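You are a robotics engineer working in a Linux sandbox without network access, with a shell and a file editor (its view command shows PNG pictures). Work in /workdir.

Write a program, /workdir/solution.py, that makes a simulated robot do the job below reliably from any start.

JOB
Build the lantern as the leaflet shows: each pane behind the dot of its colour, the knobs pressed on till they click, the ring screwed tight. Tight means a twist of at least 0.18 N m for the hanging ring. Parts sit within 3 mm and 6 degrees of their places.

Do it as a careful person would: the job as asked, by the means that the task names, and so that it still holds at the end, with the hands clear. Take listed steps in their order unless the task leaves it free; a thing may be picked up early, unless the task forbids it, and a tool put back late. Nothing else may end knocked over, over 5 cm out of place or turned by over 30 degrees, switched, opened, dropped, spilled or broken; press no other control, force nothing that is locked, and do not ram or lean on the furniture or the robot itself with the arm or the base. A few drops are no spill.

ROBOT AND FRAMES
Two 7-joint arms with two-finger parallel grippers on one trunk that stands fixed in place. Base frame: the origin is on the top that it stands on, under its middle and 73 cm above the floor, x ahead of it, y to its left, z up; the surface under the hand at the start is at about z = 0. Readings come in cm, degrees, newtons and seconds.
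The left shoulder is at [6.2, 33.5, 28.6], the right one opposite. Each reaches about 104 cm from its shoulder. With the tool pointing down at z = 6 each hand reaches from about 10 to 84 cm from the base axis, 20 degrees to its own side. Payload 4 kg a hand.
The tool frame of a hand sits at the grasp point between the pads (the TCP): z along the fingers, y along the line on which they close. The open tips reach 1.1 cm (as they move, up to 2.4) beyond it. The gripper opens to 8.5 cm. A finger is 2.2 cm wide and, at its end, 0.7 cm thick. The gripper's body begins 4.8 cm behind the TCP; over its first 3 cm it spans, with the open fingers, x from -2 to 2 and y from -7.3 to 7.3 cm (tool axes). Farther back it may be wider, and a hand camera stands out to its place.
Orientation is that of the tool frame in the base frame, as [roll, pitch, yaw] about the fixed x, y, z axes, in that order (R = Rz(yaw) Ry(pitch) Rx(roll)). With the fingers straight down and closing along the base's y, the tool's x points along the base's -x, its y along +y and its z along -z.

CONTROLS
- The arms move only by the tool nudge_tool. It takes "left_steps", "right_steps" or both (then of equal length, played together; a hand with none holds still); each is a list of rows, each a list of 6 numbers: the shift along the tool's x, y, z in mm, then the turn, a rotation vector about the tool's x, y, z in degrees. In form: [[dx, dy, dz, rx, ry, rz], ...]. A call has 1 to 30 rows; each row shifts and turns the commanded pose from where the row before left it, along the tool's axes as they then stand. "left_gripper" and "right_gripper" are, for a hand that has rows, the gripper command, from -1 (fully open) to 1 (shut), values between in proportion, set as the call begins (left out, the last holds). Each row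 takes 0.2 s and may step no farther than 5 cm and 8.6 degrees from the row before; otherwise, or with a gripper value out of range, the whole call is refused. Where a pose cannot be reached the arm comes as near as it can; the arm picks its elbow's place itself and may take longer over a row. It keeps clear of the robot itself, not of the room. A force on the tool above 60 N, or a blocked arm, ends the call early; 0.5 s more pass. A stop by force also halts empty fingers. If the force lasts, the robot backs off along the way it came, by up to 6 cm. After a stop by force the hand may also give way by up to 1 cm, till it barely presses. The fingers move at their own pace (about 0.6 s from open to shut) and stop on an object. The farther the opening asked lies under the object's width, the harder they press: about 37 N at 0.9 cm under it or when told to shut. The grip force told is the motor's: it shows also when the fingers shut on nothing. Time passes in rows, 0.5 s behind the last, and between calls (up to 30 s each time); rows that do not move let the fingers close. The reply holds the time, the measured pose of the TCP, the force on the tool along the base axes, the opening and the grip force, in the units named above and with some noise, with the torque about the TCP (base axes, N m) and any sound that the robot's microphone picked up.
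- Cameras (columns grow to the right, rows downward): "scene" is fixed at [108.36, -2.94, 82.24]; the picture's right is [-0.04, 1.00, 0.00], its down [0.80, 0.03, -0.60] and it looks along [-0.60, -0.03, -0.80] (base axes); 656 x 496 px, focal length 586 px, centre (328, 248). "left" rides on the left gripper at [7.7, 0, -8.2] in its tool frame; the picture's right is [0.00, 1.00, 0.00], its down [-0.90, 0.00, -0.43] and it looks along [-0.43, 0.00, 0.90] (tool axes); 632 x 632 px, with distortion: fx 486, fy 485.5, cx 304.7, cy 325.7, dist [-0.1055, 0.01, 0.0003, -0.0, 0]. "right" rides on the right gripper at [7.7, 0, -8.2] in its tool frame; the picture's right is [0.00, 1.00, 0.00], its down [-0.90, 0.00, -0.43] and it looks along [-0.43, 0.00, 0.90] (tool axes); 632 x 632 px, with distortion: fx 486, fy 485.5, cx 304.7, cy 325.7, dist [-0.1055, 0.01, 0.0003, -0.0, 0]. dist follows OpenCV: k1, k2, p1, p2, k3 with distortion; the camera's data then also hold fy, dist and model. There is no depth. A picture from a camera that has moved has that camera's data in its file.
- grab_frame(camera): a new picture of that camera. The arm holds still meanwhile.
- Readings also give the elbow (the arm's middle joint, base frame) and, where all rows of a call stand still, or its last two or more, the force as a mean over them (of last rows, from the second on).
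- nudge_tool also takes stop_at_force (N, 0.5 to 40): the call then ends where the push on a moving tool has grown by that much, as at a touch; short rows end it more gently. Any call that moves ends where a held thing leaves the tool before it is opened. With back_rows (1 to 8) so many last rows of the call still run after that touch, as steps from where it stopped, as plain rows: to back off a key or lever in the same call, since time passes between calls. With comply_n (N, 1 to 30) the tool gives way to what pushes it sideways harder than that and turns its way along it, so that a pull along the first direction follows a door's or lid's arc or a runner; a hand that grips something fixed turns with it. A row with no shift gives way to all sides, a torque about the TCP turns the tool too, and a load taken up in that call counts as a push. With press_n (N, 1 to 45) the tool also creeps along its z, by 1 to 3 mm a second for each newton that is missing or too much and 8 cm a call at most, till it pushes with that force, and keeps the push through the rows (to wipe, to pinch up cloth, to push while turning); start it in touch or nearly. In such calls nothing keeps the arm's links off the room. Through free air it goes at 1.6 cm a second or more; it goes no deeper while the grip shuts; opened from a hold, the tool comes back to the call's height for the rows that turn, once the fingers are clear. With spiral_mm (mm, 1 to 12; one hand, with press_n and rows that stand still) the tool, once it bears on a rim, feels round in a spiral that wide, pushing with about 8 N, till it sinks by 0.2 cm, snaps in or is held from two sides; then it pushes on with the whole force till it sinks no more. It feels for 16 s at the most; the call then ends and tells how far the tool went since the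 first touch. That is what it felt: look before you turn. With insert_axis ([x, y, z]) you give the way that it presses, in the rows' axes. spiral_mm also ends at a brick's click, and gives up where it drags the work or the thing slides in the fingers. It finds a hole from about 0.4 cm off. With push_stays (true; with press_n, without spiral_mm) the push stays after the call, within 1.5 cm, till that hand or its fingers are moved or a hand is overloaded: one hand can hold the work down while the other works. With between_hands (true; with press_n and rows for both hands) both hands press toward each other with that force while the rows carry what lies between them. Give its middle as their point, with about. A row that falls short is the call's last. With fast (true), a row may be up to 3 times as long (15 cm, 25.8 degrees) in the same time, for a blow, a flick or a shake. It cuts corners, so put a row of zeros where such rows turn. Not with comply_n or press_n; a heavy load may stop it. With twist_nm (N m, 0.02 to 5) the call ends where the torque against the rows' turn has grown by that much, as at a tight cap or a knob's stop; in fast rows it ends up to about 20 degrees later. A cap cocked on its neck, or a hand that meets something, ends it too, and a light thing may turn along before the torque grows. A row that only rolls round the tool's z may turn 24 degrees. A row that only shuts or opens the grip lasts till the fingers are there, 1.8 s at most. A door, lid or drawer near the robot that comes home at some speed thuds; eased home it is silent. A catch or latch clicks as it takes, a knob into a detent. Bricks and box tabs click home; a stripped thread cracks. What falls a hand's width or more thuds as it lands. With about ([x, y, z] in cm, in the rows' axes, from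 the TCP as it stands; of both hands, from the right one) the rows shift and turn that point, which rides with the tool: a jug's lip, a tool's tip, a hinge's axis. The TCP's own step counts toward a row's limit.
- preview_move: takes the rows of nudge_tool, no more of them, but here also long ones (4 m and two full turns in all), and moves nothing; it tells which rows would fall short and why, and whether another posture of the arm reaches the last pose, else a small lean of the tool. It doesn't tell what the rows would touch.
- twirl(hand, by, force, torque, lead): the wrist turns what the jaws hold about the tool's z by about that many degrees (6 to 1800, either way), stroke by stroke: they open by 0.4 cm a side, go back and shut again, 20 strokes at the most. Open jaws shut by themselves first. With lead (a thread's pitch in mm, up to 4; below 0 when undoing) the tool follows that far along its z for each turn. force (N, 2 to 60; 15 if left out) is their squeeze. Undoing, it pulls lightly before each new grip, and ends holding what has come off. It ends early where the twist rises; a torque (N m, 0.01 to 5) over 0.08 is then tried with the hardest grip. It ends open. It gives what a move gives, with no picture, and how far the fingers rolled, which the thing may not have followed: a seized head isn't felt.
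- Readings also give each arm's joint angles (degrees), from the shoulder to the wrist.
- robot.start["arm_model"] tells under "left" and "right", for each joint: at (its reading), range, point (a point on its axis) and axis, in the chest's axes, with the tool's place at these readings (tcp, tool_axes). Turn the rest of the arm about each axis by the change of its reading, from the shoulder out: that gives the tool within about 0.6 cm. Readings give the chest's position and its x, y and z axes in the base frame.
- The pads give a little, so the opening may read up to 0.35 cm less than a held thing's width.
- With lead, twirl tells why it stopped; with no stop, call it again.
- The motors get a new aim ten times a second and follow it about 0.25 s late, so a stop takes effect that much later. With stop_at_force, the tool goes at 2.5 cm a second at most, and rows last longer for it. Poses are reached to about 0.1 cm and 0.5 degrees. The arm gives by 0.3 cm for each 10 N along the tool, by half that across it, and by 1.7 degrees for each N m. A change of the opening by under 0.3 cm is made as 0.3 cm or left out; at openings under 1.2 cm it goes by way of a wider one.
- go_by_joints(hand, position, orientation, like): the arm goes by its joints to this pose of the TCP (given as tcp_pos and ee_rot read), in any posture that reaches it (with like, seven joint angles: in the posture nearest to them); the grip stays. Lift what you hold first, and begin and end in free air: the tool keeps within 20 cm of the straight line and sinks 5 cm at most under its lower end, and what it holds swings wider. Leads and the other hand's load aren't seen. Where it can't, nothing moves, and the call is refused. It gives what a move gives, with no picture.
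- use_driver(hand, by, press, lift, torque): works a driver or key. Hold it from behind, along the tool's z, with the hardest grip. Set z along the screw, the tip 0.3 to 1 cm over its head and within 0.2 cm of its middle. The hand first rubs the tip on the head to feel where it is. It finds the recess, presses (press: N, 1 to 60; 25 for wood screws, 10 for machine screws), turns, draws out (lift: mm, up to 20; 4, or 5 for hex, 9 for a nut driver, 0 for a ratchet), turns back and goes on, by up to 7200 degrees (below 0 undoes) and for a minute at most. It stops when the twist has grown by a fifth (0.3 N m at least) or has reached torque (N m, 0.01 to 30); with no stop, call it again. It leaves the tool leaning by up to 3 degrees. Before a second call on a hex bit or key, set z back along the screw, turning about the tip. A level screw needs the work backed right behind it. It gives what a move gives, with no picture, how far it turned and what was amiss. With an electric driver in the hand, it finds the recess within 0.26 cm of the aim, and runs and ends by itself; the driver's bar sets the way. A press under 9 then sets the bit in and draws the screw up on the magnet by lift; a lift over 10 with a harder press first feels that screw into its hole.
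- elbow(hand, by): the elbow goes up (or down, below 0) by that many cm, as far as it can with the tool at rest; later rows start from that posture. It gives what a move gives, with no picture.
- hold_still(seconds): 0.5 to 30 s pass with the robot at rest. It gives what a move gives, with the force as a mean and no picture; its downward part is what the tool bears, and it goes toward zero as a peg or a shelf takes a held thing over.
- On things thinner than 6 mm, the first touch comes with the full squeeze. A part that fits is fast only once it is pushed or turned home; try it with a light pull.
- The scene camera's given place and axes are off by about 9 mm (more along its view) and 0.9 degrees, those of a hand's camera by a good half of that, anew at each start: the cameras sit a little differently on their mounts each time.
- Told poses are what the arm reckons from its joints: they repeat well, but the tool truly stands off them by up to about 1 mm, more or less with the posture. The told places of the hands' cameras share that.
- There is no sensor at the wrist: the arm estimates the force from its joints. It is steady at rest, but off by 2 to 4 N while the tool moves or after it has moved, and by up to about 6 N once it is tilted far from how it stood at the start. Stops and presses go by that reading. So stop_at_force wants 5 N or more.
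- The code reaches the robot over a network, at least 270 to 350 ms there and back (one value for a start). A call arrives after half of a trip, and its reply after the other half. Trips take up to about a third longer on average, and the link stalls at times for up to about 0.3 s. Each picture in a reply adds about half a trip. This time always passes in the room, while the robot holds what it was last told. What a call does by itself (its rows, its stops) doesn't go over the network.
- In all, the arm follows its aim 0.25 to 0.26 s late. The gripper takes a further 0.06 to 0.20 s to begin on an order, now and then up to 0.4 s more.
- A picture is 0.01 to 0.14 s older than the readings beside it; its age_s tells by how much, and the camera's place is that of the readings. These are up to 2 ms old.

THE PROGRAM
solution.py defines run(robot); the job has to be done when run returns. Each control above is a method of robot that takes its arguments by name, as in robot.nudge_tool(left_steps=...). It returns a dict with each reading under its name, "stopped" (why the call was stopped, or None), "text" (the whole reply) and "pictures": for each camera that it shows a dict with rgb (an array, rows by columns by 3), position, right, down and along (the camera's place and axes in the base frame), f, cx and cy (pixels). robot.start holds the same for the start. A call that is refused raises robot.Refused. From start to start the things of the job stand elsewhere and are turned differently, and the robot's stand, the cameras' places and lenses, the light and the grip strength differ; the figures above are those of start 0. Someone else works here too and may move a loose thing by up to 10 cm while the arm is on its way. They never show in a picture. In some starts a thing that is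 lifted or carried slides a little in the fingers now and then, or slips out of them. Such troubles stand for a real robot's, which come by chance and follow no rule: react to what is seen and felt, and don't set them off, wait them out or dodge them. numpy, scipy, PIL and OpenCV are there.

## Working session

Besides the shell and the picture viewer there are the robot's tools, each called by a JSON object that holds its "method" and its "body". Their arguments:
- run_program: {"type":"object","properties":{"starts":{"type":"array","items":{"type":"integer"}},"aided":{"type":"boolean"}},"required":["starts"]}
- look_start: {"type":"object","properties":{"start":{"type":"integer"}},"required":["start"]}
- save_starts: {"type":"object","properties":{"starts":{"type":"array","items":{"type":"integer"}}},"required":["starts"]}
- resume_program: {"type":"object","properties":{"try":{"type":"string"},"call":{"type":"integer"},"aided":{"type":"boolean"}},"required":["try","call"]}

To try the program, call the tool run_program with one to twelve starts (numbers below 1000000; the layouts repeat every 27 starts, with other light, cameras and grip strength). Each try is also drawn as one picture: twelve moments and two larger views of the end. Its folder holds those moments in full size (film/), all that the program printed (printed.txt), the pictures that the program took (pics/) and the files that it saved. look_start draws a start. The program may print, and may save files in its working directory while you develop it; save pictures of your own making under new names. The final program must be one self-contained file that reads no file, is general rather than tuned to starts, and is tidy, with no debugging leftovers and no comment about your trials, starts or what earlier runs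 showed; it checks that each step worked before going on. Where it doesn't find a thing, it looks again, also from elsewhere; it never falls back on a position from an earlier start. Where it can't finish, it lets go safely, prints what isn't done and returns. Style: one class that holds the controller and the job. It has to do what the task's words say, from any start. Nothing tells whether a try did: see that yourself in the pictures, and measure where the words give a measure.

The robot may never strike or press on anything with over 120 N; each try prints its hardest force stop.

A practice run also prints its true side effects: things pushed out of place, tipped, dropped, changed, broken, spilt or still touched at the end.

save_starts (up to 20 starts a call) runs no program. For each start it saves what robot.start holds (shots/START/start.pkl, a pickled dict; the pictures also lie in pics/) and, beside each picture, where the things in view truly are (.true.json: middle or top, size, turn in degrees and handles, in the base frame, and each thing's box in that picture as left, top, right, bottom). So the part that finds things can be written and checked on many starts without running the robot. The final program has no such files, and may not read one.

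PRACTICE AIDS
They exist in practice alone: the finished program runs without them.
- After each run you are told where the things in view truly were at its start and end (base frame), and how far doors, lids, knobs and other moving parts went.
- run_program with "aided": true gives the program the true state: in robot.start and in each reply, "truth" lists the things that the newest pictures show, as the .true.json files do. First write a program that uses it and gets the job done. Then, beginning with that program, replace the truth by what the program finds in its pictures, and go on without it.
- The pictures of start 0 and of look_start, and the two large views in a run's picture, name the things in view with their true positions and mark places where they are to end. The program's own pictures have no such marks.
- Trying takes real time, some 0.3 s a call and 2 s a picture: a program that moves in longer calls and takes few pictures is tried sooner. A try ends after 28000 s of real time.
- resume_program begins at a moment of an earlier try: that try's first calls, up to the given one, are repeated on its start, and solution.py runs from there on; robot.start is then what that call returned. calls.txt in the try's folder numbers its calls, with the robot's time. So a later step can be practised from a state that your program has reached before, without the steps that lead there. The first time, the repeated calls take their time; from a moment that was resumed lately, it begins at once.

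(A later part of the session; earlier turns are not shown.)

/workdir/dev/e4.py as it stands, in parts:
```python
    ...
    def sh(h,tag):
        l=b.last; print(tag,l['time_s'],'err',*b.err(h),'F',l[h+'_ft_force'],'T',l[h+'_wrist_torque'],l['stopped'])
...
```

```bash
cd /workdir && cat dev/base.py dev/kin.py dev/e4.py
```

```text
import math, time, pickle, json
import numpy as np, cv2
from scipy.spatial.transform import Rotation as Rot

CAM_AT = np.array([7.7, 0, -8.2])
def down(yaw):
    """tool pointing down, camera looking toward heading yaw"""
    return Rot.from_euler('z', yaw, degrees=True).as_matrix() @ np.diag([-1., 1., -1.])
def rot(axis, deg):
    a=np.array(axis,float); return Rot.from_rotvec(a/np.linalg.norm(a)*math.radians(deg)).as_matrix()

class B:
    def __init__(s, robot):
        s.r = robot; s.last = robot.start
        s.cmd = {h: s.pose(h) for h in ('left', 'right')}
    def pose(s, h):
        return np.array(s.last[h+'_tcp_pos'], float), Rot.from_euler('xyz', s.last[h+'_ee_rot'], degrees=True).as_matrix()
    def rows(s, p0, R0, p1, R1, step=4.0, astep=8.0, n=None):
        rv = Rot.from_matrix(R0.T @ R1).as_rotvec(degrees=True)
        if n is None: n = max(1, math.ceil(np.linalg.norm(p1-p0)/step), math.ceil(np.linalg.norm(rv)/astep))
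        out = []; R = R0
        for i in range(n):
            out.append([*(R.T @ (p1-p0)/n*10), *(rv/n)])
            R = R @ Rot.from_rotvec(rv/n, degrees=True).as_matrix()
        return [[float(x) for x in r] for r in out]
    def move(s, h, p, R=None, grip=None, step=4.0, astep=8.0, pad=0, **kw):
        p0, R0 = s.cmd[h]; p = np.array(p, float)
        if R is None: R = R0
        rows = s.rows(p0, R0, p, R, step, astep) + [[0.]*6]*pad
        for i in range(0, len(rows), 30):
            a = {h+'_steps': rows[i:i+30], **kw}
            if grip is not None: a[h+'_gripper'] = grip
            s.last = s.r.nudge_tool(**a)
            if s.last['stopped']: break
        s.cmd[h] = (p, R)
        e=s.err(h)
        if np.abs(e[0]).max()>0.6 or np.abs(e[1]).max()>2: print('SHORT',e,s.last['text'][-300:]); s.cmd[h]=s.pose(h)
        if s.last['stopped']:
            print('STOPPED', s.last['stopped']); s.cmd[h] = s.pose(h)
        return s.last
    def err(s,h):
        p,R=s.pose(h); return np.round(p-s.cmd[h][0],2), np.round(Rot.from_matrix(R@s.cmd[h][1].T).as_rotvec(degrees=True),2)
    def show(s,h,tag=''):
        l=s.last
        print(tag,'t',l['time_s'],l[h+'_tcp_pos'],l[h+'_ee_rot'],'err',*s.err(h),'F',l[h+'_ft_force'],'T',l[h+'_wrist_torque'],'w',l[h+'_grip_width'],l[h+'_grasp_force'],'q',l[h+'_joint angles'],list(l.get('pictures',{})))
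    def campose(s, cam, target, heading):
        """tool pose such that camera at cam looks at target; picture 'down' toward heading"""
        cam=np.array(cam,float); a=np.array(target,float)-cam; a/=np.linalg.norm(a)
        d=np.array([math.cos(math.radians(heading)),math.sin(math.radians(heading)),0]); d-=a*(a@d); d/=np.linalg.norm(d)
        c,sn=0.9025,0.4308
        x=-c*d-sn*a; z=-sn*d+c*a
        x/=np.linalg.norm(x); z/=np.linalg.norm(z)
        R=np.stack([x,np.cross(z,x),z],1)
        return cam-R@CAM_AT,R

    def view(b,h,tgt,d,elev,head,tag='',grip=None):
        tgt=np.array(tgt,float)
        a=np.array([math.cos(math.radians(head))*math.cos(math.radians(elev)),math.sin(math.radians(head))*math.cos(math.radians(elev)),-math.sin(math.radians(elev))])
        p,R=b.campose(tgt-a*d,tgt,head)
        b.move(h,p,R,grip=grip,pad=1); b.show(h,tag)
        return b.r.grab_frame(camera=h)
def turn(axis, deg):
    return cv2.Rodrigues(np.asarray(axis, float) * math.radians(deg))[0]
def fk(m, chest, q):
    R, t = np.eye(3), np.zeros(3); axes=[]; pts=[]
    for a, p, q0, qi in zip(np.array(m['axis']), np.array(m['point']), m['at'], q):
        axes.append(R @ a); pts.append(R @ p + t + chest)
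        S = turn(a/np.linalg.norm(a), qi - q0)
        t = t + R @ (p - S @ p); R = R @ S
    return R @ m['tcp'] + t + chest, R @ np.array(m['tool_axes']).T, np.array(axes), np.array(pts)
def ik(m, chest, p, R, q3=0):
    w = p - 31*R[:,2] - chest - m['point'][0]
    q = np.array([m['axis'][0][2]*math.degrees(math.atan2(w[1], w[0])), 30, q3, 80, 0, 70, 0.])
    free=[0,1,3,4,5,6]
    for i in range(40):
        P, Q, A, O = fk(m, chest, q)
        if i==0:
            d=Q.T@R[:,0]; q[6]=math.degrees(math.atan2(d[1],d[0]))*np.sign(A[6]@Q[:,2]); continue
        e = np.r_[p-P, 20*Rot.from_matrix(R@Q.T).as_rotvec()]
        if np.abs(e).max()<.01: return (q+180)%360-180
        J = np.r_[np.cross(A, P-O).T, 20*A.T][:,free]
        d = np.degrees(np.linalg.solve(J.T@J+np.eye(6), J.T@e))
        q[free] += d*min(1, 25/np.abs(d).max())
def run(robot):
    b=B(robot); chest=np.array(robot.start['chest position']); M=robot.start['arm_model']
    def gj(h,p,R):
        p=np.array(p,float); q=ik(M[h],chest,p,R); print('ik',np.round(q,1))
        b.last=robot.go_by_joints(hand=h,position=list(p),orientation=list(Rot.from_matrix(R).as_euler('xyz',degrees=True)),like=list(q)); b.cmd[h]=(p,R); b.show(h,'gj')
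    def sh(h,tag):
        l=b.last; print(tag,l['time_s'],'err',*b.err(h),'F',l[h+'_ft_force'],'T',l[h+'_wrist_torque'],l['stopped'])
    gj('right',[45,-45,35],down(-90)); print(b.last['text'])
    h='left'
    gj(h,[55,10,25],down(170))
    for d in ([0,0,-4],[0,0,-1],[.1,0,0],[.05,0,0],[-.05,0,0],[-.05,0,0],[-.05,0,0],[0,.03,0],[0,.03,0],[0,.03,0],[0,-.03,0],[0,0,-.3],[0,0,-.3],[0,0,-1],[0,0,-5],[0,0,0],[0,0,0]):
        b.move(h,b.cmd[h][0]+d); sh(h,str(d))
    gj(h,[55,10,14],down(90))
    b.move(h,[55,10,4],grip=1); sh(h,'down')
    b.last=robot.hold_still(seconds=.5); sh(h,'still')
    b.move(h,[55,10,1.5],step=.1,stop_at_force=6); sh(h,'touch'); print(b.last['text'])
    b.last=robot.hold_still(seconds=.5); sh(h,'still')
    for d in (0,-.1,-.1,-.1,.1,.1,.1,.1,.1,.1):
        b.move(h,b.cmd[h][0]+[0,0,d],pad=2); sh(h,str(d)+str(b.last[h+'_tcp_pos']))
    b.move(h,[55,10,10],grip=-1); sh(h,'up')
    for a in (20,20,-20,-20):
        b.move(h,b.cmd[h][0],b.cmd[h][1]@rot([0,0,1],a),astep=4,twist_nm=.05); sh(h,'roll')
    b.move(h,[55,10,30]); 
    gj(h,[30,25,25],down(240))
    gj(h,[45,5,25],down(30))
    g=robot.grab_frame(camera='scene')
    for i in range(3):
        g=robot.grab_frame(camera=h)['pictures'][h]; p,R=b.pose(h); print(R.T@(g['position']-p), R.T@g['along'],R.T@g['right'])
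```

View /workdir/start0/pics/000_scene.png

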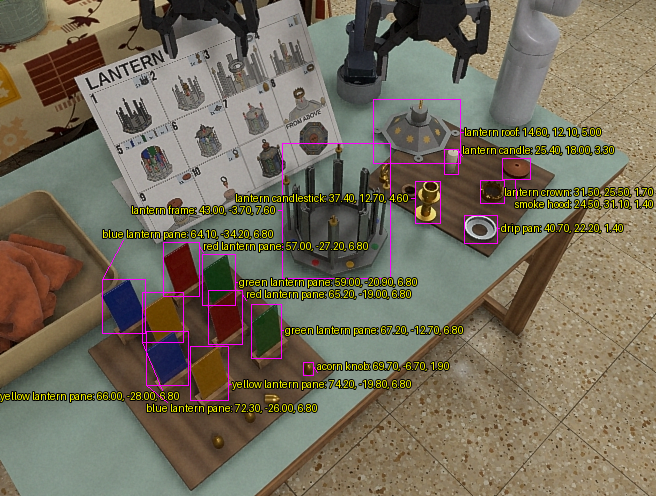

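```bash
cd /workdir && ls runs/005_start0/pics/*.png runs/006_start24/pics/*.png | tr '\n' ' '; ls shots/0 shots/0/pics; cat tmp/sheet.py; python3 -c "
import json
d=json.load(open('shots/0/pics/000_scene.true.json'))
for t in (d if isinstance(d,list) else d.get('things',d)): print(t)
"
```

```text
runs/005_start0/pics/000_left.png runs/005_start0/pics/000_right.png runs/005_start0/pics/000_scene.png runs/005_start0/pics/003_left.png runs/005_start0/pics/006_left.png runs/005_start0/pics/008_left.png runs/005_start0/pics/011_left.png runs/005_start0/pics/013_left.png runs/005_start0/pics/016_left.png runs/005_start0/pics/018_left.png runs/005_start0/pics/022_left.png runs/005_start0/pics/024_left.png runs/005_start0/pics/027_left.png runs/005_start0/pics/030_left.png runs/005_start0/pics/033_left.png runs/005_start0/pics/035_left.png runs/005_start0/pics/039_left.png runs/005_start0/pics/041_left.png runs/005_start0/pics/045_left.png runs/005_start0/pics/047_left.png runs/005_start0/pics/051_right.png runs/005_start0/pics/054_right.png runs/005_start0/pics/056_right.png runs/005_start0/pics/060_right.png runs/006_start24/pics/000_left.png runs/006_start24/pics/000_right.png runs/006_start24/pics/000_scene.png runs/006_start24/pics/003_left.png runs/006_start24/pics/006_left.png runs/006_start24/pics/008_left.png runs/006_start24/pics/011_left.png runs/006_start24/pics/013_left.png runs/006_start24/pics/016_left.png runs/006_start24/pics/018_left.png runs/006_start24/pics/023_left.png runs/006_start24/pics/027_left.png runs/006_start24/pics/030_left.png runs/006_start24/pics/034_left.png runs/006_start24/pics/037_left.png runs/006_start24/pics/041_left.png runs/006_start24/pics/044_left.png runs/006_start24/pics/046_left.png runs/006_start24/pics/048_left.png runs/006_start24/pics/051_left.png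 runs/006_start24/pics/057_right.png runs/006_start24/pics/060_right.png runs/006_start24/pics/063_right.png runs/006_start24/pics/065_right.png runs/006_start24/pics/068_right.png runs/006_start24/pics/071_right.png runs/006_start24/pics/074_right.png runs/006_start24/pics/077_right.png shots/0:
pics
start.pkl

shots/0/pics:
000_left.json
000_left.png
000_left.true.json
000_right.json
000_right.png
000_right.true.json
000_scene.json
000_scene.png
000_scene.true.json
import cv2,numpy as np,sys,glob,os
out=sys.argv[1]; cols=int(sys.argv[2]); sc=float(sys.argv[3]); fs=sys.argv[4:]
ims=[]
for f in fs:
    im=cv2.imread(f); 
    if im.shape[:2]!=(632,632): 
        k=632/max(im.shape[:2]); t=cv2.resize(im,None,fx=k,fy=k); im=np.zeros((632,632,3),np.uint8); im[:t.shape[0],:t.shape[1]]=t
    im=cv2.resize(im,None,fx=sc,fy=sc,interpolation=cv2.INTER_AREA if sc<1 else cv2.INTER_CUBIC)
    cv2.putText(im,os.path.basename(f)[:-4],(3,14),0,.5,(0,0,255),1); ims.append(im)
while len(ims)%cols: ims.append(ims[0]*0)
cv2.imwrite(out,np.vstack([np.hstack(ims[i:i+cols]) for i in range(0,len(ims),cols)]))
{'name': 'lantern frame', 'centre': [43.0, -3.7, 7.6], 'size': [18.8, 18.8, 15.2], 'yaw': -46.0, 'tilt': 0, 'foot_top_z': [0.0, 15.2], 'box': [282, 143, 390, 278]}
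{'name': 'lantern candlestick', 'centre': [37.4, 12.7, 4.6], 'size': [3.8, 3.8, 7.5], 'yaw': -47.0, 'tilt': 0, 'foot_top_z': [0.8, 8.3], 'box': [415, 181, 440, 223]}
{'name': 'drip pan', 'centre': [40.7, 22.2, 1.4], 'size': [5.6, 5.6, 1.1], 'yaw': 143.0, 'tilt': 0, 'foot_top_z': [0.8, 1.9], 'box': [464, 215, 497, 243]}
{'name': 'lantern candle', 'centre': [25.4, 18.0, 3.3], 'size': [2.0, 2.0, 5.0], 'yaw': 104.0, 'tilt': 0, 'foot_top_z': [0.8, 5.8], 'box': [444, 149, 458, 174]}
{'name': 'red lantern pane', 'centre': [65.2, -19.0, 6.8], 'size': [4.4, 0.3, 12.0], 'yaw': 135.0, 'tilt': 0, 'foot_top_z': [0.8, 12.8], 'box': [208, 290, 242, 344]}
{'name': 'yellow lantern pane', 'centre': [66.0, -28.0, 6.8], 'size': [4.4, 0.3, 12.0], 'yaw': 135.0, 'tilt': 0, 'foot_top_z': [0.8, 12.8], 'box': [142, 292, 183, 342]}
{'name': 'green lantern pane', 'centre': [67.2, -12.7, 6.8], 'size': [4.4, 0.3, 12.0], 'yaw': 135.0, 'tilt': 0, 'foot_top_z': [0.8, 12.8], 'box': [251, 304, 281, 358]}
{'name': 'blue lantern pane', 'centre': [72.3, -26.0, 6.8], 'size': [4.4, 0.3, 12.0], 'yaw': 135.0, 'tilt': 0, 'foot_top_z': [0.8, 12.8], 'box': [146, 331, 188, 385]}
{'name': 'red lantern pane', 'centre': [57.0, -27.2, 6.8], 'size': [4.4, 0.3, 12.0], 'yaw': 135.0, 'tilt': 0, 'foot_top_z': [0.8, 12.8], 'box': [163, 242, 199, 296]}
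{'name': 'yellow lantern pane', 'centre': [74.2, -19.8, 6.8], 'size': [4.4, 0.3, 12.0], 'yaw': 135.0, 'tilt': 0, 'foot_top_z': [0.8, 12.8], 'box': [190, 346, 228, 400]}
{'name': 'green lantern pane', 'centre': [59.0, -20.9, 6.8], 'size': [4.4, 0.3, 12.0], 'yaw': 135.0, 'tilt': 0, 'foot_top_z': [0.8, 12.8], 'box': [202, 254, 235, 305]}
{'name': 'blue lantern pane', 'centre': [64.1, -34.2, 6.8], 'size': [4.4, 0.3, 12.0], 'yaw': 135.0, 'tilt': 0, 'foot_top_z': [0.8, 12.8], 'box': [102, 279, 145, 333]}
{'name': 'lantern roof', 'centre': [14.6, 12.1, 5.0], 'size': [14.7, 14.7, 8.4], 'yaw': 45.0, 'tilt': 0, 'foot_top_z': [0.8, 9.2], 'box': [373, 99, 460, 163]}
{'name': 'lantern crown', 'centre': [31.5, 25.5, 1.7], 'size': [4.3, 4.3, 1.7], 'yaw': -137.0, 'tilt': 0, 'foot_top_z': [0.8, 2.5], 'box': [480, 180, 504, 203]}
{'name': 'smoke hood', 'centre': [24.5, 31.1, 1.4], 'size': [5.2, 4.9, 1.2], 'yaw': -92.0, 'tilt': 0, 'foot_top_z': [0.8, 2.0], 'box': [502, 158, 530, 179]}
{'name': 'acorn knob', 'centre': [69.7, -6.7, 1.9], 'size': [1.5, 1.5, 2.1], 'yaw': 135.0, 'tilt': 0, 'foot_top_z': [0.8, 2.9], 'box': [303, 362, 313, 375]}
```

```bash
cd /workdir && P=runs/005_start0/pics; python3 tmp/sheet.py tmp/s.png 4 0.75 $P/003_left.png $P/008_left.png $P/013_left.png $P/018_left.png $P/022_left.png $P/030_left.png $P/039_left.png $P/045_left.png $P/051_right.png $P/054_right.png $P/056_right.png $P/060_right.png
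```

```text
(no output)
```

View /workdir/tmp/s.png

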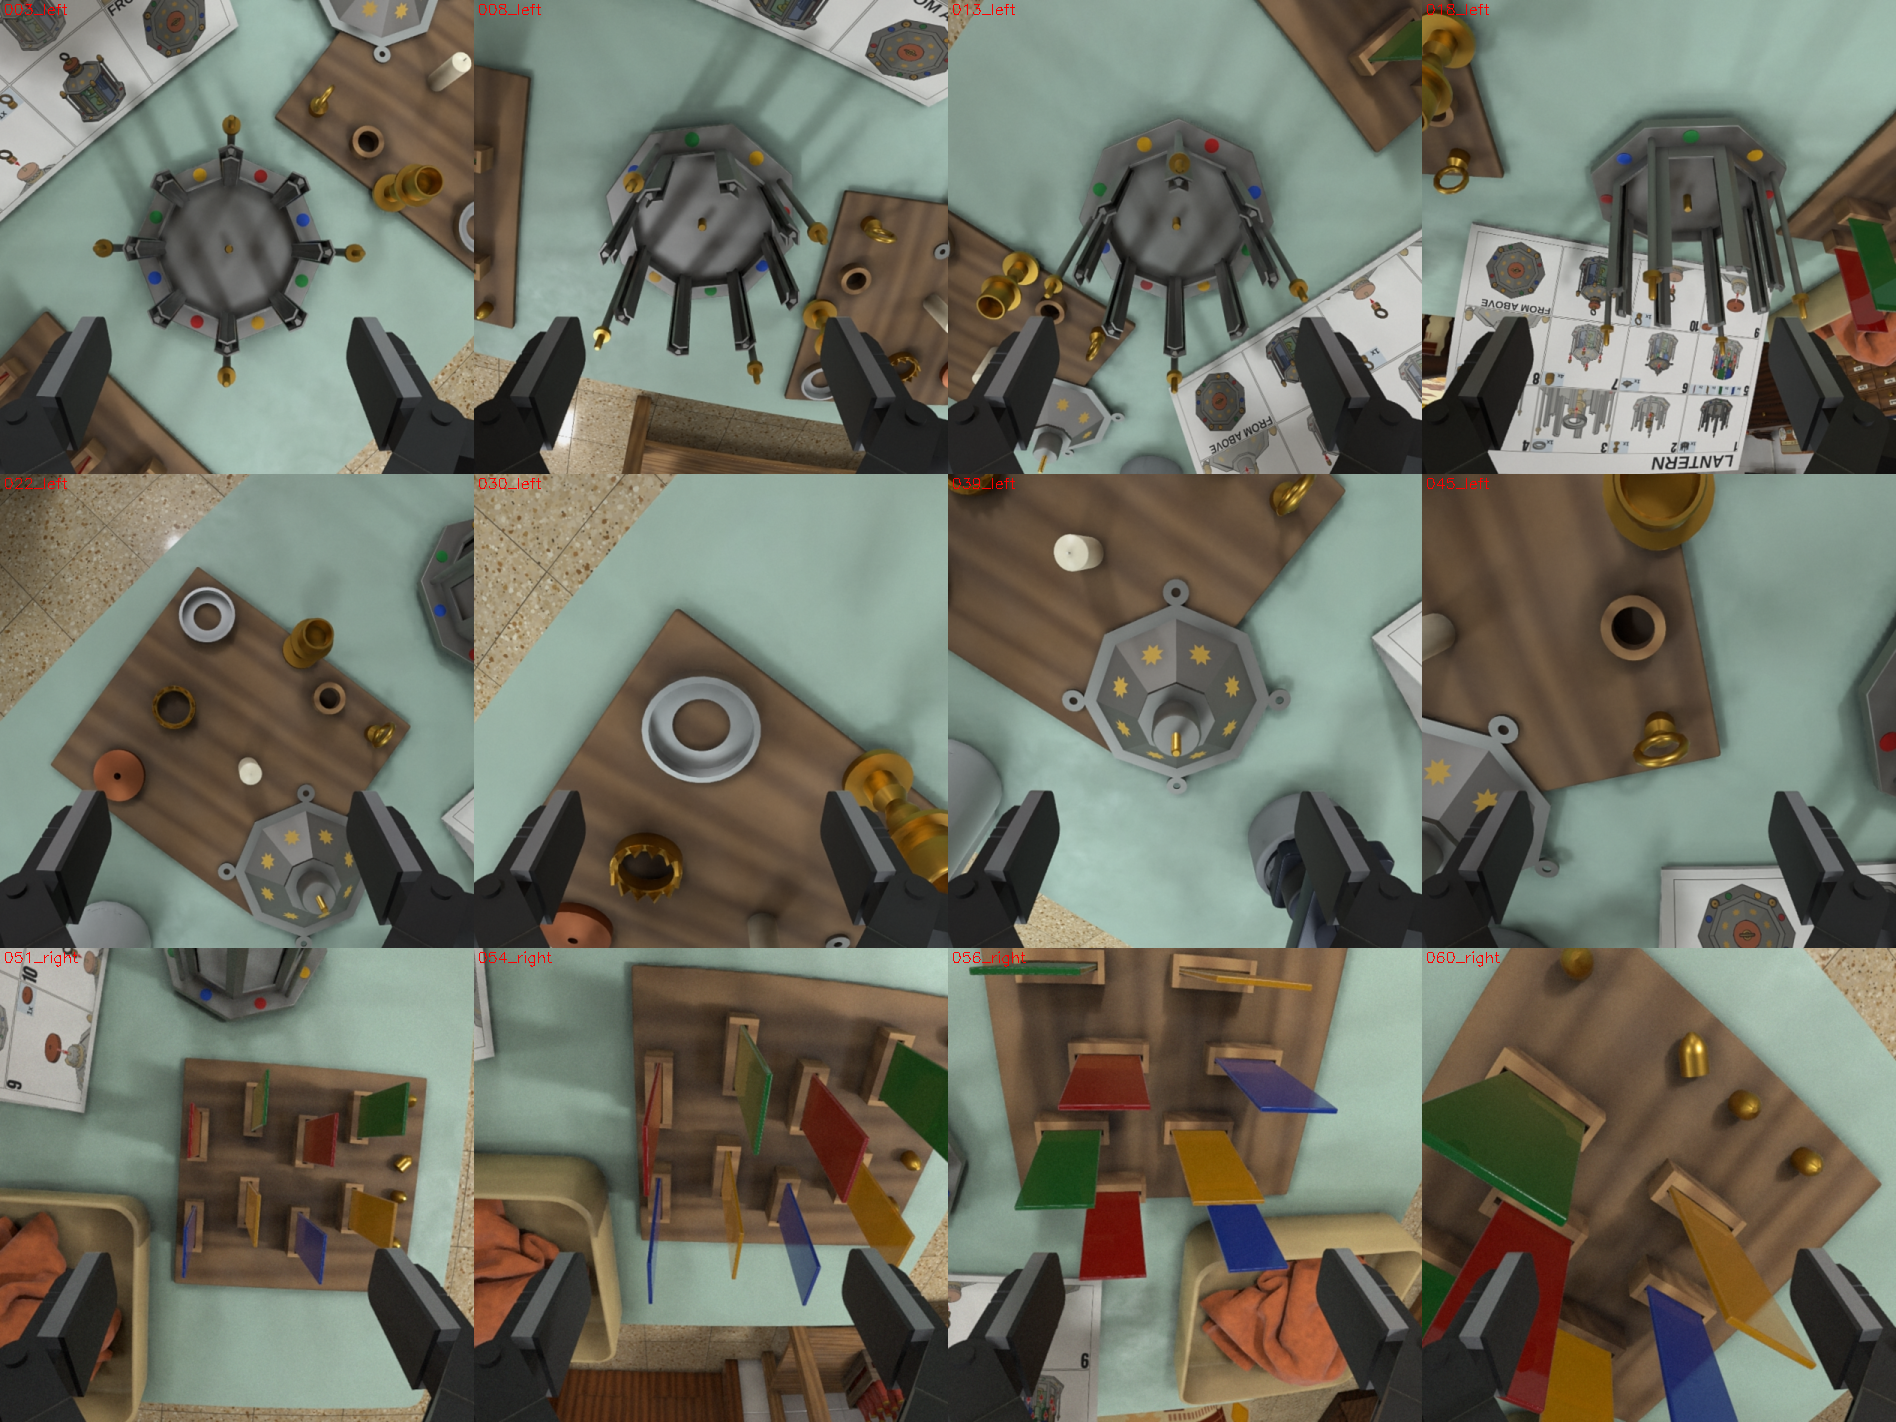

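```bash
cd /workdir && tail -3 runs/006_start24/calls.txt | cut -c1-200; cat runs/007_start0/printed.txt | cut -c1-220 | head -60; python3 - <<'E'
import json,pickle,numpy as np
for s in range(27):
    st=pickle.load(open(f'shots/{s}/start.pkl','rb'))
    d=json.load(open(f'shots/{s}/pics/000_scene.true.json'))
    d=d if isinstance(d,list) else d['things']
    ch=np.array(st['chest position']); sh={h:ch+st['arm_model'][h]['point'][1] for h in ('left','right')}
    f=[t for t in d if t['name']=='lantern frame'][0]['centre']
    pd=sorted(np.hypot(*(np.array(t['centre'])-sh['right'])[:2]).round() for t in d if 'pane' in t['name'])
    print(s,sh['right'].round(1),f,'L %.0f R %.0f'%tuple(np.hypot(*(np.array(f)-sh[h])[:2]) for h in ('left','right')),pd[0],pd[-2:],[t['name'] for t in d if not any(k in t['name'] for k in ('lantern','pan','hood','knob'))])
print(st['arm_model']['right'])
E
```

```text
59 92.7 s grab_frame
60 95.2 s nudge_tool
61 95.5 s grab_frame
ik [-17.3  13.2   0.   83.4  -0.   83.4 107.3]
gj t 4.1 [45.0, -45.02, 35.01] [-180.0, -0.2, 90.0] err [ 0.   -0.02  0.01] [ 0.2  0.  -0. ] F [0.6, -0.3, 1.1] T [-0.03, 0.14, 0.02] w 8.53 0.1 q [-19.5, 13.3, -2.7, 83.2, 0.4, 83.6, 106.8] []
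time_s: 4.1
left_tcp_pos: [45.51, 6.6, 37.25]
left_ee_rot: [180.0, 0.0, 180.0]
left_ft_force: [0.1, 0.0, -0.1]
left_wrist_torque: [-0.01, 0.02, 0.0]
left_grip_width: 8.53
left_grasp_force: 0.0
left_joint angles: [26.6, 23.1, -11.6, 65.9, 4.5, 91.4, 142.8]
left_elbow: [20.86, 26.2, 67.31]
right_tcp_pos: [45.0, -45.02, 35.01]
right_ee_rot: [-180.0, -0.2, 90.0]
right_ft_force: [0.6, -0.3, 1.1]
right_wrist_torque: [-0.03, 0.14, 0.02]
right_grip_width: 8.53
right_grasp_force: 0.1
right_joint angles: [-19.5, 13.3, -2.7, 83.2, 0.4, 83.6, 106.8]
right_elbow: [14.91, -36.71, 69.51]
chest position: [-0.01, -0.0, 28.57]
chest axes: [[1.0, 0.0, 0.0], [0.0, 1.0, 0.0], [0.0, 0.0, 1.0]]
ik [ 25.   34.1   0.   69.6  -0.   76.3 -15. ]
gj t 13.0 [55.03, 9.98, 24.97] [179.9, 0.1, -10.0] err [ 0.03 -0.02 -0.03] [-0.08  0.12  0.  ] F [0.8, 0.4, -0.9] T [-0.11, 0.17, -0.16] w 8.53 0.0 q [25.6, 34.2, 1.3, 69.6, -0.9, 76.3, -14.3] []
[0, 0, -4] 14.3 err [-0.03  0.01 -0.08] [-0.08  0.12  0.  ] F [2.1, 0.0, -0.1] T [0.02, 0.32, -0.18] None
[0, 0, -1] 15.4 err [-0.01 -0.01 -0.07] [-0.08  0.12  0.  ] F [1.0, -0.7, 0.1] T [0.12, 0.23, -0.13] None
[0.1, 0, 0] 16.4 err [ 0.01 -0.01  0.  ] [-0.08  0.12  0.  ] F [-0.1, 1.7, 0.3] T [-0.19, 0.08, -0.16] None
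[0.05, 0, 0] 17.5 err [0.06 0.01 0.01] [-0.1   0.02 -0.  ] F [0.1, 0.7, 0.6] T [-0.12, 0.11, -0.15] None
[-0.05, 0, 0] 18.6 err [0.07 0.   0.01] [-0.1   0.02 -0.  ] F [-0.2, -0.8, 0.8] T [0.1, 0.09, -0.17] None
[-0.05, 0, 0] 19.6 err [-0.01 -0.02 -0.02] [-0.08  0.12  0.  ] F [0.5, 0.0, -0.4] T [-0.02, 0.18, -0.16] None
[-0.05, 0, 0] 20.8 err [ 0.05 -0.02 -0.02] [-0.08  0.12  0.  ] F [0.5, 0.1, -0.4] T [-0.02, 0.18, -0.16] None
[0, 0.03, 0] 21.9 err [ 0.05 -0.05 -0.02] [-0.08  0.12  0.  ] F [0.5, -0.1, -0.4] T [-0.01, 0.17, -0.16] None
[0, 0.03, 0] 23.0 err [ 0.04  0.06 -0.01] [-0.08  0.12  0.  ] F [-0.3, 0.2, -0.7] T [-0.07, 0.08, -0.2] None
[0, 0.03, 0] 24.0 err [ 0.04  0.01 -0.01] [-0.08  0.12  0.  ] F [-0.3, 0.1, -0.7] T [-0.07, 0.08, -0.2] None
[0, -0.03, 0] 25.1 err [ 0.04  0.05 -0.01] [-0.08  0.12  0.  ] F [-0.2, 0.1, -0.7] T [-0.07, 0.08, -0.19] None
[0, 0, -0.3] 26.2 err [-0.02  0.04  0.01] [-0.08  0.12  0.  ] F [-0.7, 1.1, 0.0] T [-0.25, -0.01, -0.1] None
[0, 0, -0.3] 27.2 err [-0.01  0.05  0.  ] [-0.08  0.12  0.  ] F [0.6, 1.0, 1.0] T [-0.19, 0.16, -0.07] None
[0, 0, -1] 28.3 err [0.01 0.   0.  ] [-0.08  0.12  0.  ] F [0.8, 0.2, -0.4] T [-0.04, 0.29, -0.02] None
[0, 0, -5] 29.6 err [ 0.04 -0.03  0.04] [-0.08  0.12  0.  ] F [0.3, 0.3, 0.3] T [-0.02, 0.05, 0.07] None
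[0, 0, 0] 30.7 err [-0.01 -0.01  0.  ] [-0.08  0.12  0.  ] F [-0.8, 0.6, -0.5] T [-0.03, -0.14, 0.07] None
[0, 0, 0] 31.7 err [-0.   -0.01  0.  ] [-0.08  0.12  0.  ] F [-0.7, 0.5, -0.5] T [-0.01, -0.15, 0.07] None
ik [25.  39.9  0.  80.4  0.  59.6 65. ]
gj t 36.8 [54.95, 10.01, 13.93] [-179.9, 0.0, -90.2] err [-0.05  0.01 -0.07] [-0.  -0.1 -0.2] F [-0.4, 0.9, -0.7] T [-0.18, -0.26, 0.15] w 8.53 0.0 q [23.5, 39.9, -2.7, 80.6, 2.1, 59.3, 63.5] []
down 38.4 err [-0.05  0.05 -0.03] [ 0.   0.  -0.1] F [0.8, 0.1, -0.5] T [0.18, 0.01, -0.15] None
still 39.8 err [-0.02  0.02  0.02] [-0.1  0.  -0.1] F [2.1, -0.7, -0.6] T [0.28, 0.17, -0.11] None
SHORT (array([-0.03,  0.02,  0.91]), array([-0.1,  0. , -0.1])) bout the tool's z of: [150.0, -290.0]
chest position: [-0.01, -0.0, 28.57]
chest axes: [[1.0, 0.0, 0.0], [0.0, 1.0, 0.0], [0.0, 0.0, 1.0]]
stopped in row 20 (left hand): the force on the tool changed by as much as was asked; the commanded pose now lies on the row's line, as far along as the tool got
STOPPED stopped in row 20 (left hand): the force on the tool changed by as much as was asked; the commanded pose now lies on the row's line, as far along as the tool got
touch 44.6 err [0. 0. 0.] [0. 0. 0.] F [0.7, 0.9, 0.2] T [0.01, 0.12, 0.03] stopped in row 20 (left hand): the force on the tool changed by as much as was asked; the commanded pose now lies on the row's line, as far alon
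time_s: 44.6
left_tcp_pos: [54.97, 10.02, 2.41]
left_ee_rot: [180.0, -0.1, -90.1]
left_ft_force: [0.7, 0.9, 0.2]
left_wrist_torque: [0.01, 0.12, 0.03]
left_grip_width: 0.0
left_grasp_force: 29.8
left_joint angles: [24.0, 49.7, -1.6, 85.9, 1.7, 44.4, 63.8]
left_elbow: [35.5, 20.39, 55.79]
right_tcp_pos: [45.01, -44.99, 35.01]
0 [  5.7 -33.4  28.6] [43.0, -3.7, 7.6] L 52 R 48 52.0 [np.float64(67.0), np.float64(70.0)] []
1 [  5.7 -33.4  28.6] [48.4, 0.8, 7.6] L 53 R 55 51.0 [np.float64(67.0), np.float64(69.0)] []
2 [  6.2 -33.5  28.6] [47.8, -9.9, 7.6] L 60 R 48 30.0 [np.float64(47.0), np.float64(48.0)] []
3 [  6.1 -33.5  28.6] [45.1, -10.4, 7.6] L 59 R 45 30.0 [np.float64(47.0), np.float64(48.0)] []
4 [  6.3 -33.5  28.6] [52.4, -10.0, 7.6] L 63 R 52 30.0 [np.float64(47.0), np.float64(48.0)] []
5 [  6.2 -33.5  28.6] [44.9, -10.7, 7.6] L 59 R 45 30.0 [np.float64(47.0), np.float64(48.0)] []
6 [  5.7 -33.4  28.6] [46.5, -6.9, 7.6] L 57 R 49 51.0 [np.float64(67.0), np.float64(70.0)] []
7 [  5.7 -33.4  28.6] [51.1, -0.9, 7.6] L 57 R 56 52.0 [np.float64(67.0), np.float64(70.0)] []
8 [  6.4 -33.4  28.6] [47.1, -8.1, 7.6] L 58 R 48 30.0 [np.float64(47.0), np.float64(48.0)] []
9 [  5.7 -33.4  28.6] [44.5, -2.4, 7.6] L 52 R 50 52.0 [np.float64(67.0), np.float64(70.0)] []
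10 [  5.9 -33.6  28.6] [48.9, 6.5, 7.6] L 51 R 59 51.0 [np.float64(67.0), np.float64(70.0)] []
11 [  5.8 -33.5  28.6] [48.6, -1.0, 7.6] L 55 R 54 52.0 [np.float64(67.0), np.float64(70.0)] []
12 [  6.5 -32.8  28.6] [48.0, -5.5, 7.6] L 57 R 50 30.0 [np.float64(47.0), np.float64(48.0)] []
13 [  5.6 -33.4  28.6] [45.5, -2.4, 7.6] L 53 R 50 52.0 [np.float64(67.0), np.float64(70.0)] []
14 [  6.5 -32.7  28.6] [46.5, -1.4, 7.6] L 53 R 51 51.0 [np.float64(66.0), np.float64(69.0)] []
15 [  6.1 -33.5  28.6] [46.9, -11.4, 7.6] L 60 R 46 30.0 [np.float64(48.0), np.float64(49.0)] []
16 [  6.5 -32.7  28.6] [46.4, -3.0, 7.6] L 54 R 50 51.0 [np.float64(66.0), np.float64(69.0)] []
17 [  5.8 -33.5  28.6] [45.9, -5.5, 7.6] L 56 R 49 52.0 [np.float64(67.0), np.float64(70.0)] []
18 [  5.6 -33.4  28.6] [44.8, -2.4, 7.6] L 53 R 50 51.0 [np.float64(66.0), np.float64(69.0)] []
19 [  6.5 -32.8  28.6] [42.8, -8.8, 7.6] L 56 R 44 30.0 [np.float64(48.0), np.float64(48.0)] []
20 [  5.8 -33.5  28.6] [46.4, 1.6, 7.6] L 51 R 54 51.0 [np.float64(67.0), np.float64(70.0)] []
21 [  5.8 -33.5  28.6] [43.8, -3.2, 7.6] L 53 R 49 52.0 [np.float64(68.0), np.float64(70.0)] []
22 [  5.6 -33.4  28.6] [48.1, -5.6, 7.6] L 57 R 51 52.0 [np.float64(67.0), np.float64(70.0)] []
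23 [  6.5 -32.8  28.6] [49.9, -11.4, 7.6] L 63 R 48 30.0 [np.float64(47.0), np.float64(48.0)] []
24 [  5.7 -33.4  28.6] [48.0, -1.6, 7.6] L 55 R 53 52.0 [np.float64(67.0), np.float64(70.0)] []
25 [  6.5 -32.8  28.6] [44.8, -8.4, 7.6] L 57 R 45 30.0 [np.float64(47.0), np.float64(48.0)] []
26 [  5.7 -33.5  28.6] [46.5, -2.0, 7.6] L 54 R 52 52.0 [np.float64(67.0), np.float64(70.0)] []
{'at': [-29.45, 30.0, -67.47, 80.62, 27.48, 87.34, 143.65], 'range': [[-175.0, 175.0], [-126.0, 126.0], [-175.0, 175.0], [2.0, 145.0], [-175.0, 175.0], [-117.0, 117.0], [-175.0, 175.0]], 'point': [[6.0, -33.0, -12.83], [5.74, -33.47, 0.0], [14.58, -39.2, 18.22], [23.42, -43.9, 36.74], [39.85, -31.09, 36.03], [48.36, -24.8, 35.53], [48.32, -24.79, 18.78]], 'axis': [[0.0, 0.0, 1.0], [0.4917, 0.8707, 0.0], [-0.4353, 0.2458, -0.8661], [-0.5082, 0.727, 0.4618], [-0.8041, -0.5925, 0.0479], [-0.5932, 0.8051, 0.0009], [0.0017, 0.0001, 1.0]], 'slides': [False, False, False, False, False, False, False], 'tcp': [48.3, -24.79, 4.58], 'tool_axes': [[-1.0, -0.0006, 0.0017], [-0.0006, 1.0, -0.0001], [-0.0017, -0.0001, -1.0]]}
```

```bash
cd /workdir && python3 tmp/sheet.py tmp/s.png 3 1 shots/{2,3,16,24,25,26}/pics/000_scene.png
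```

```text
(no output)
```

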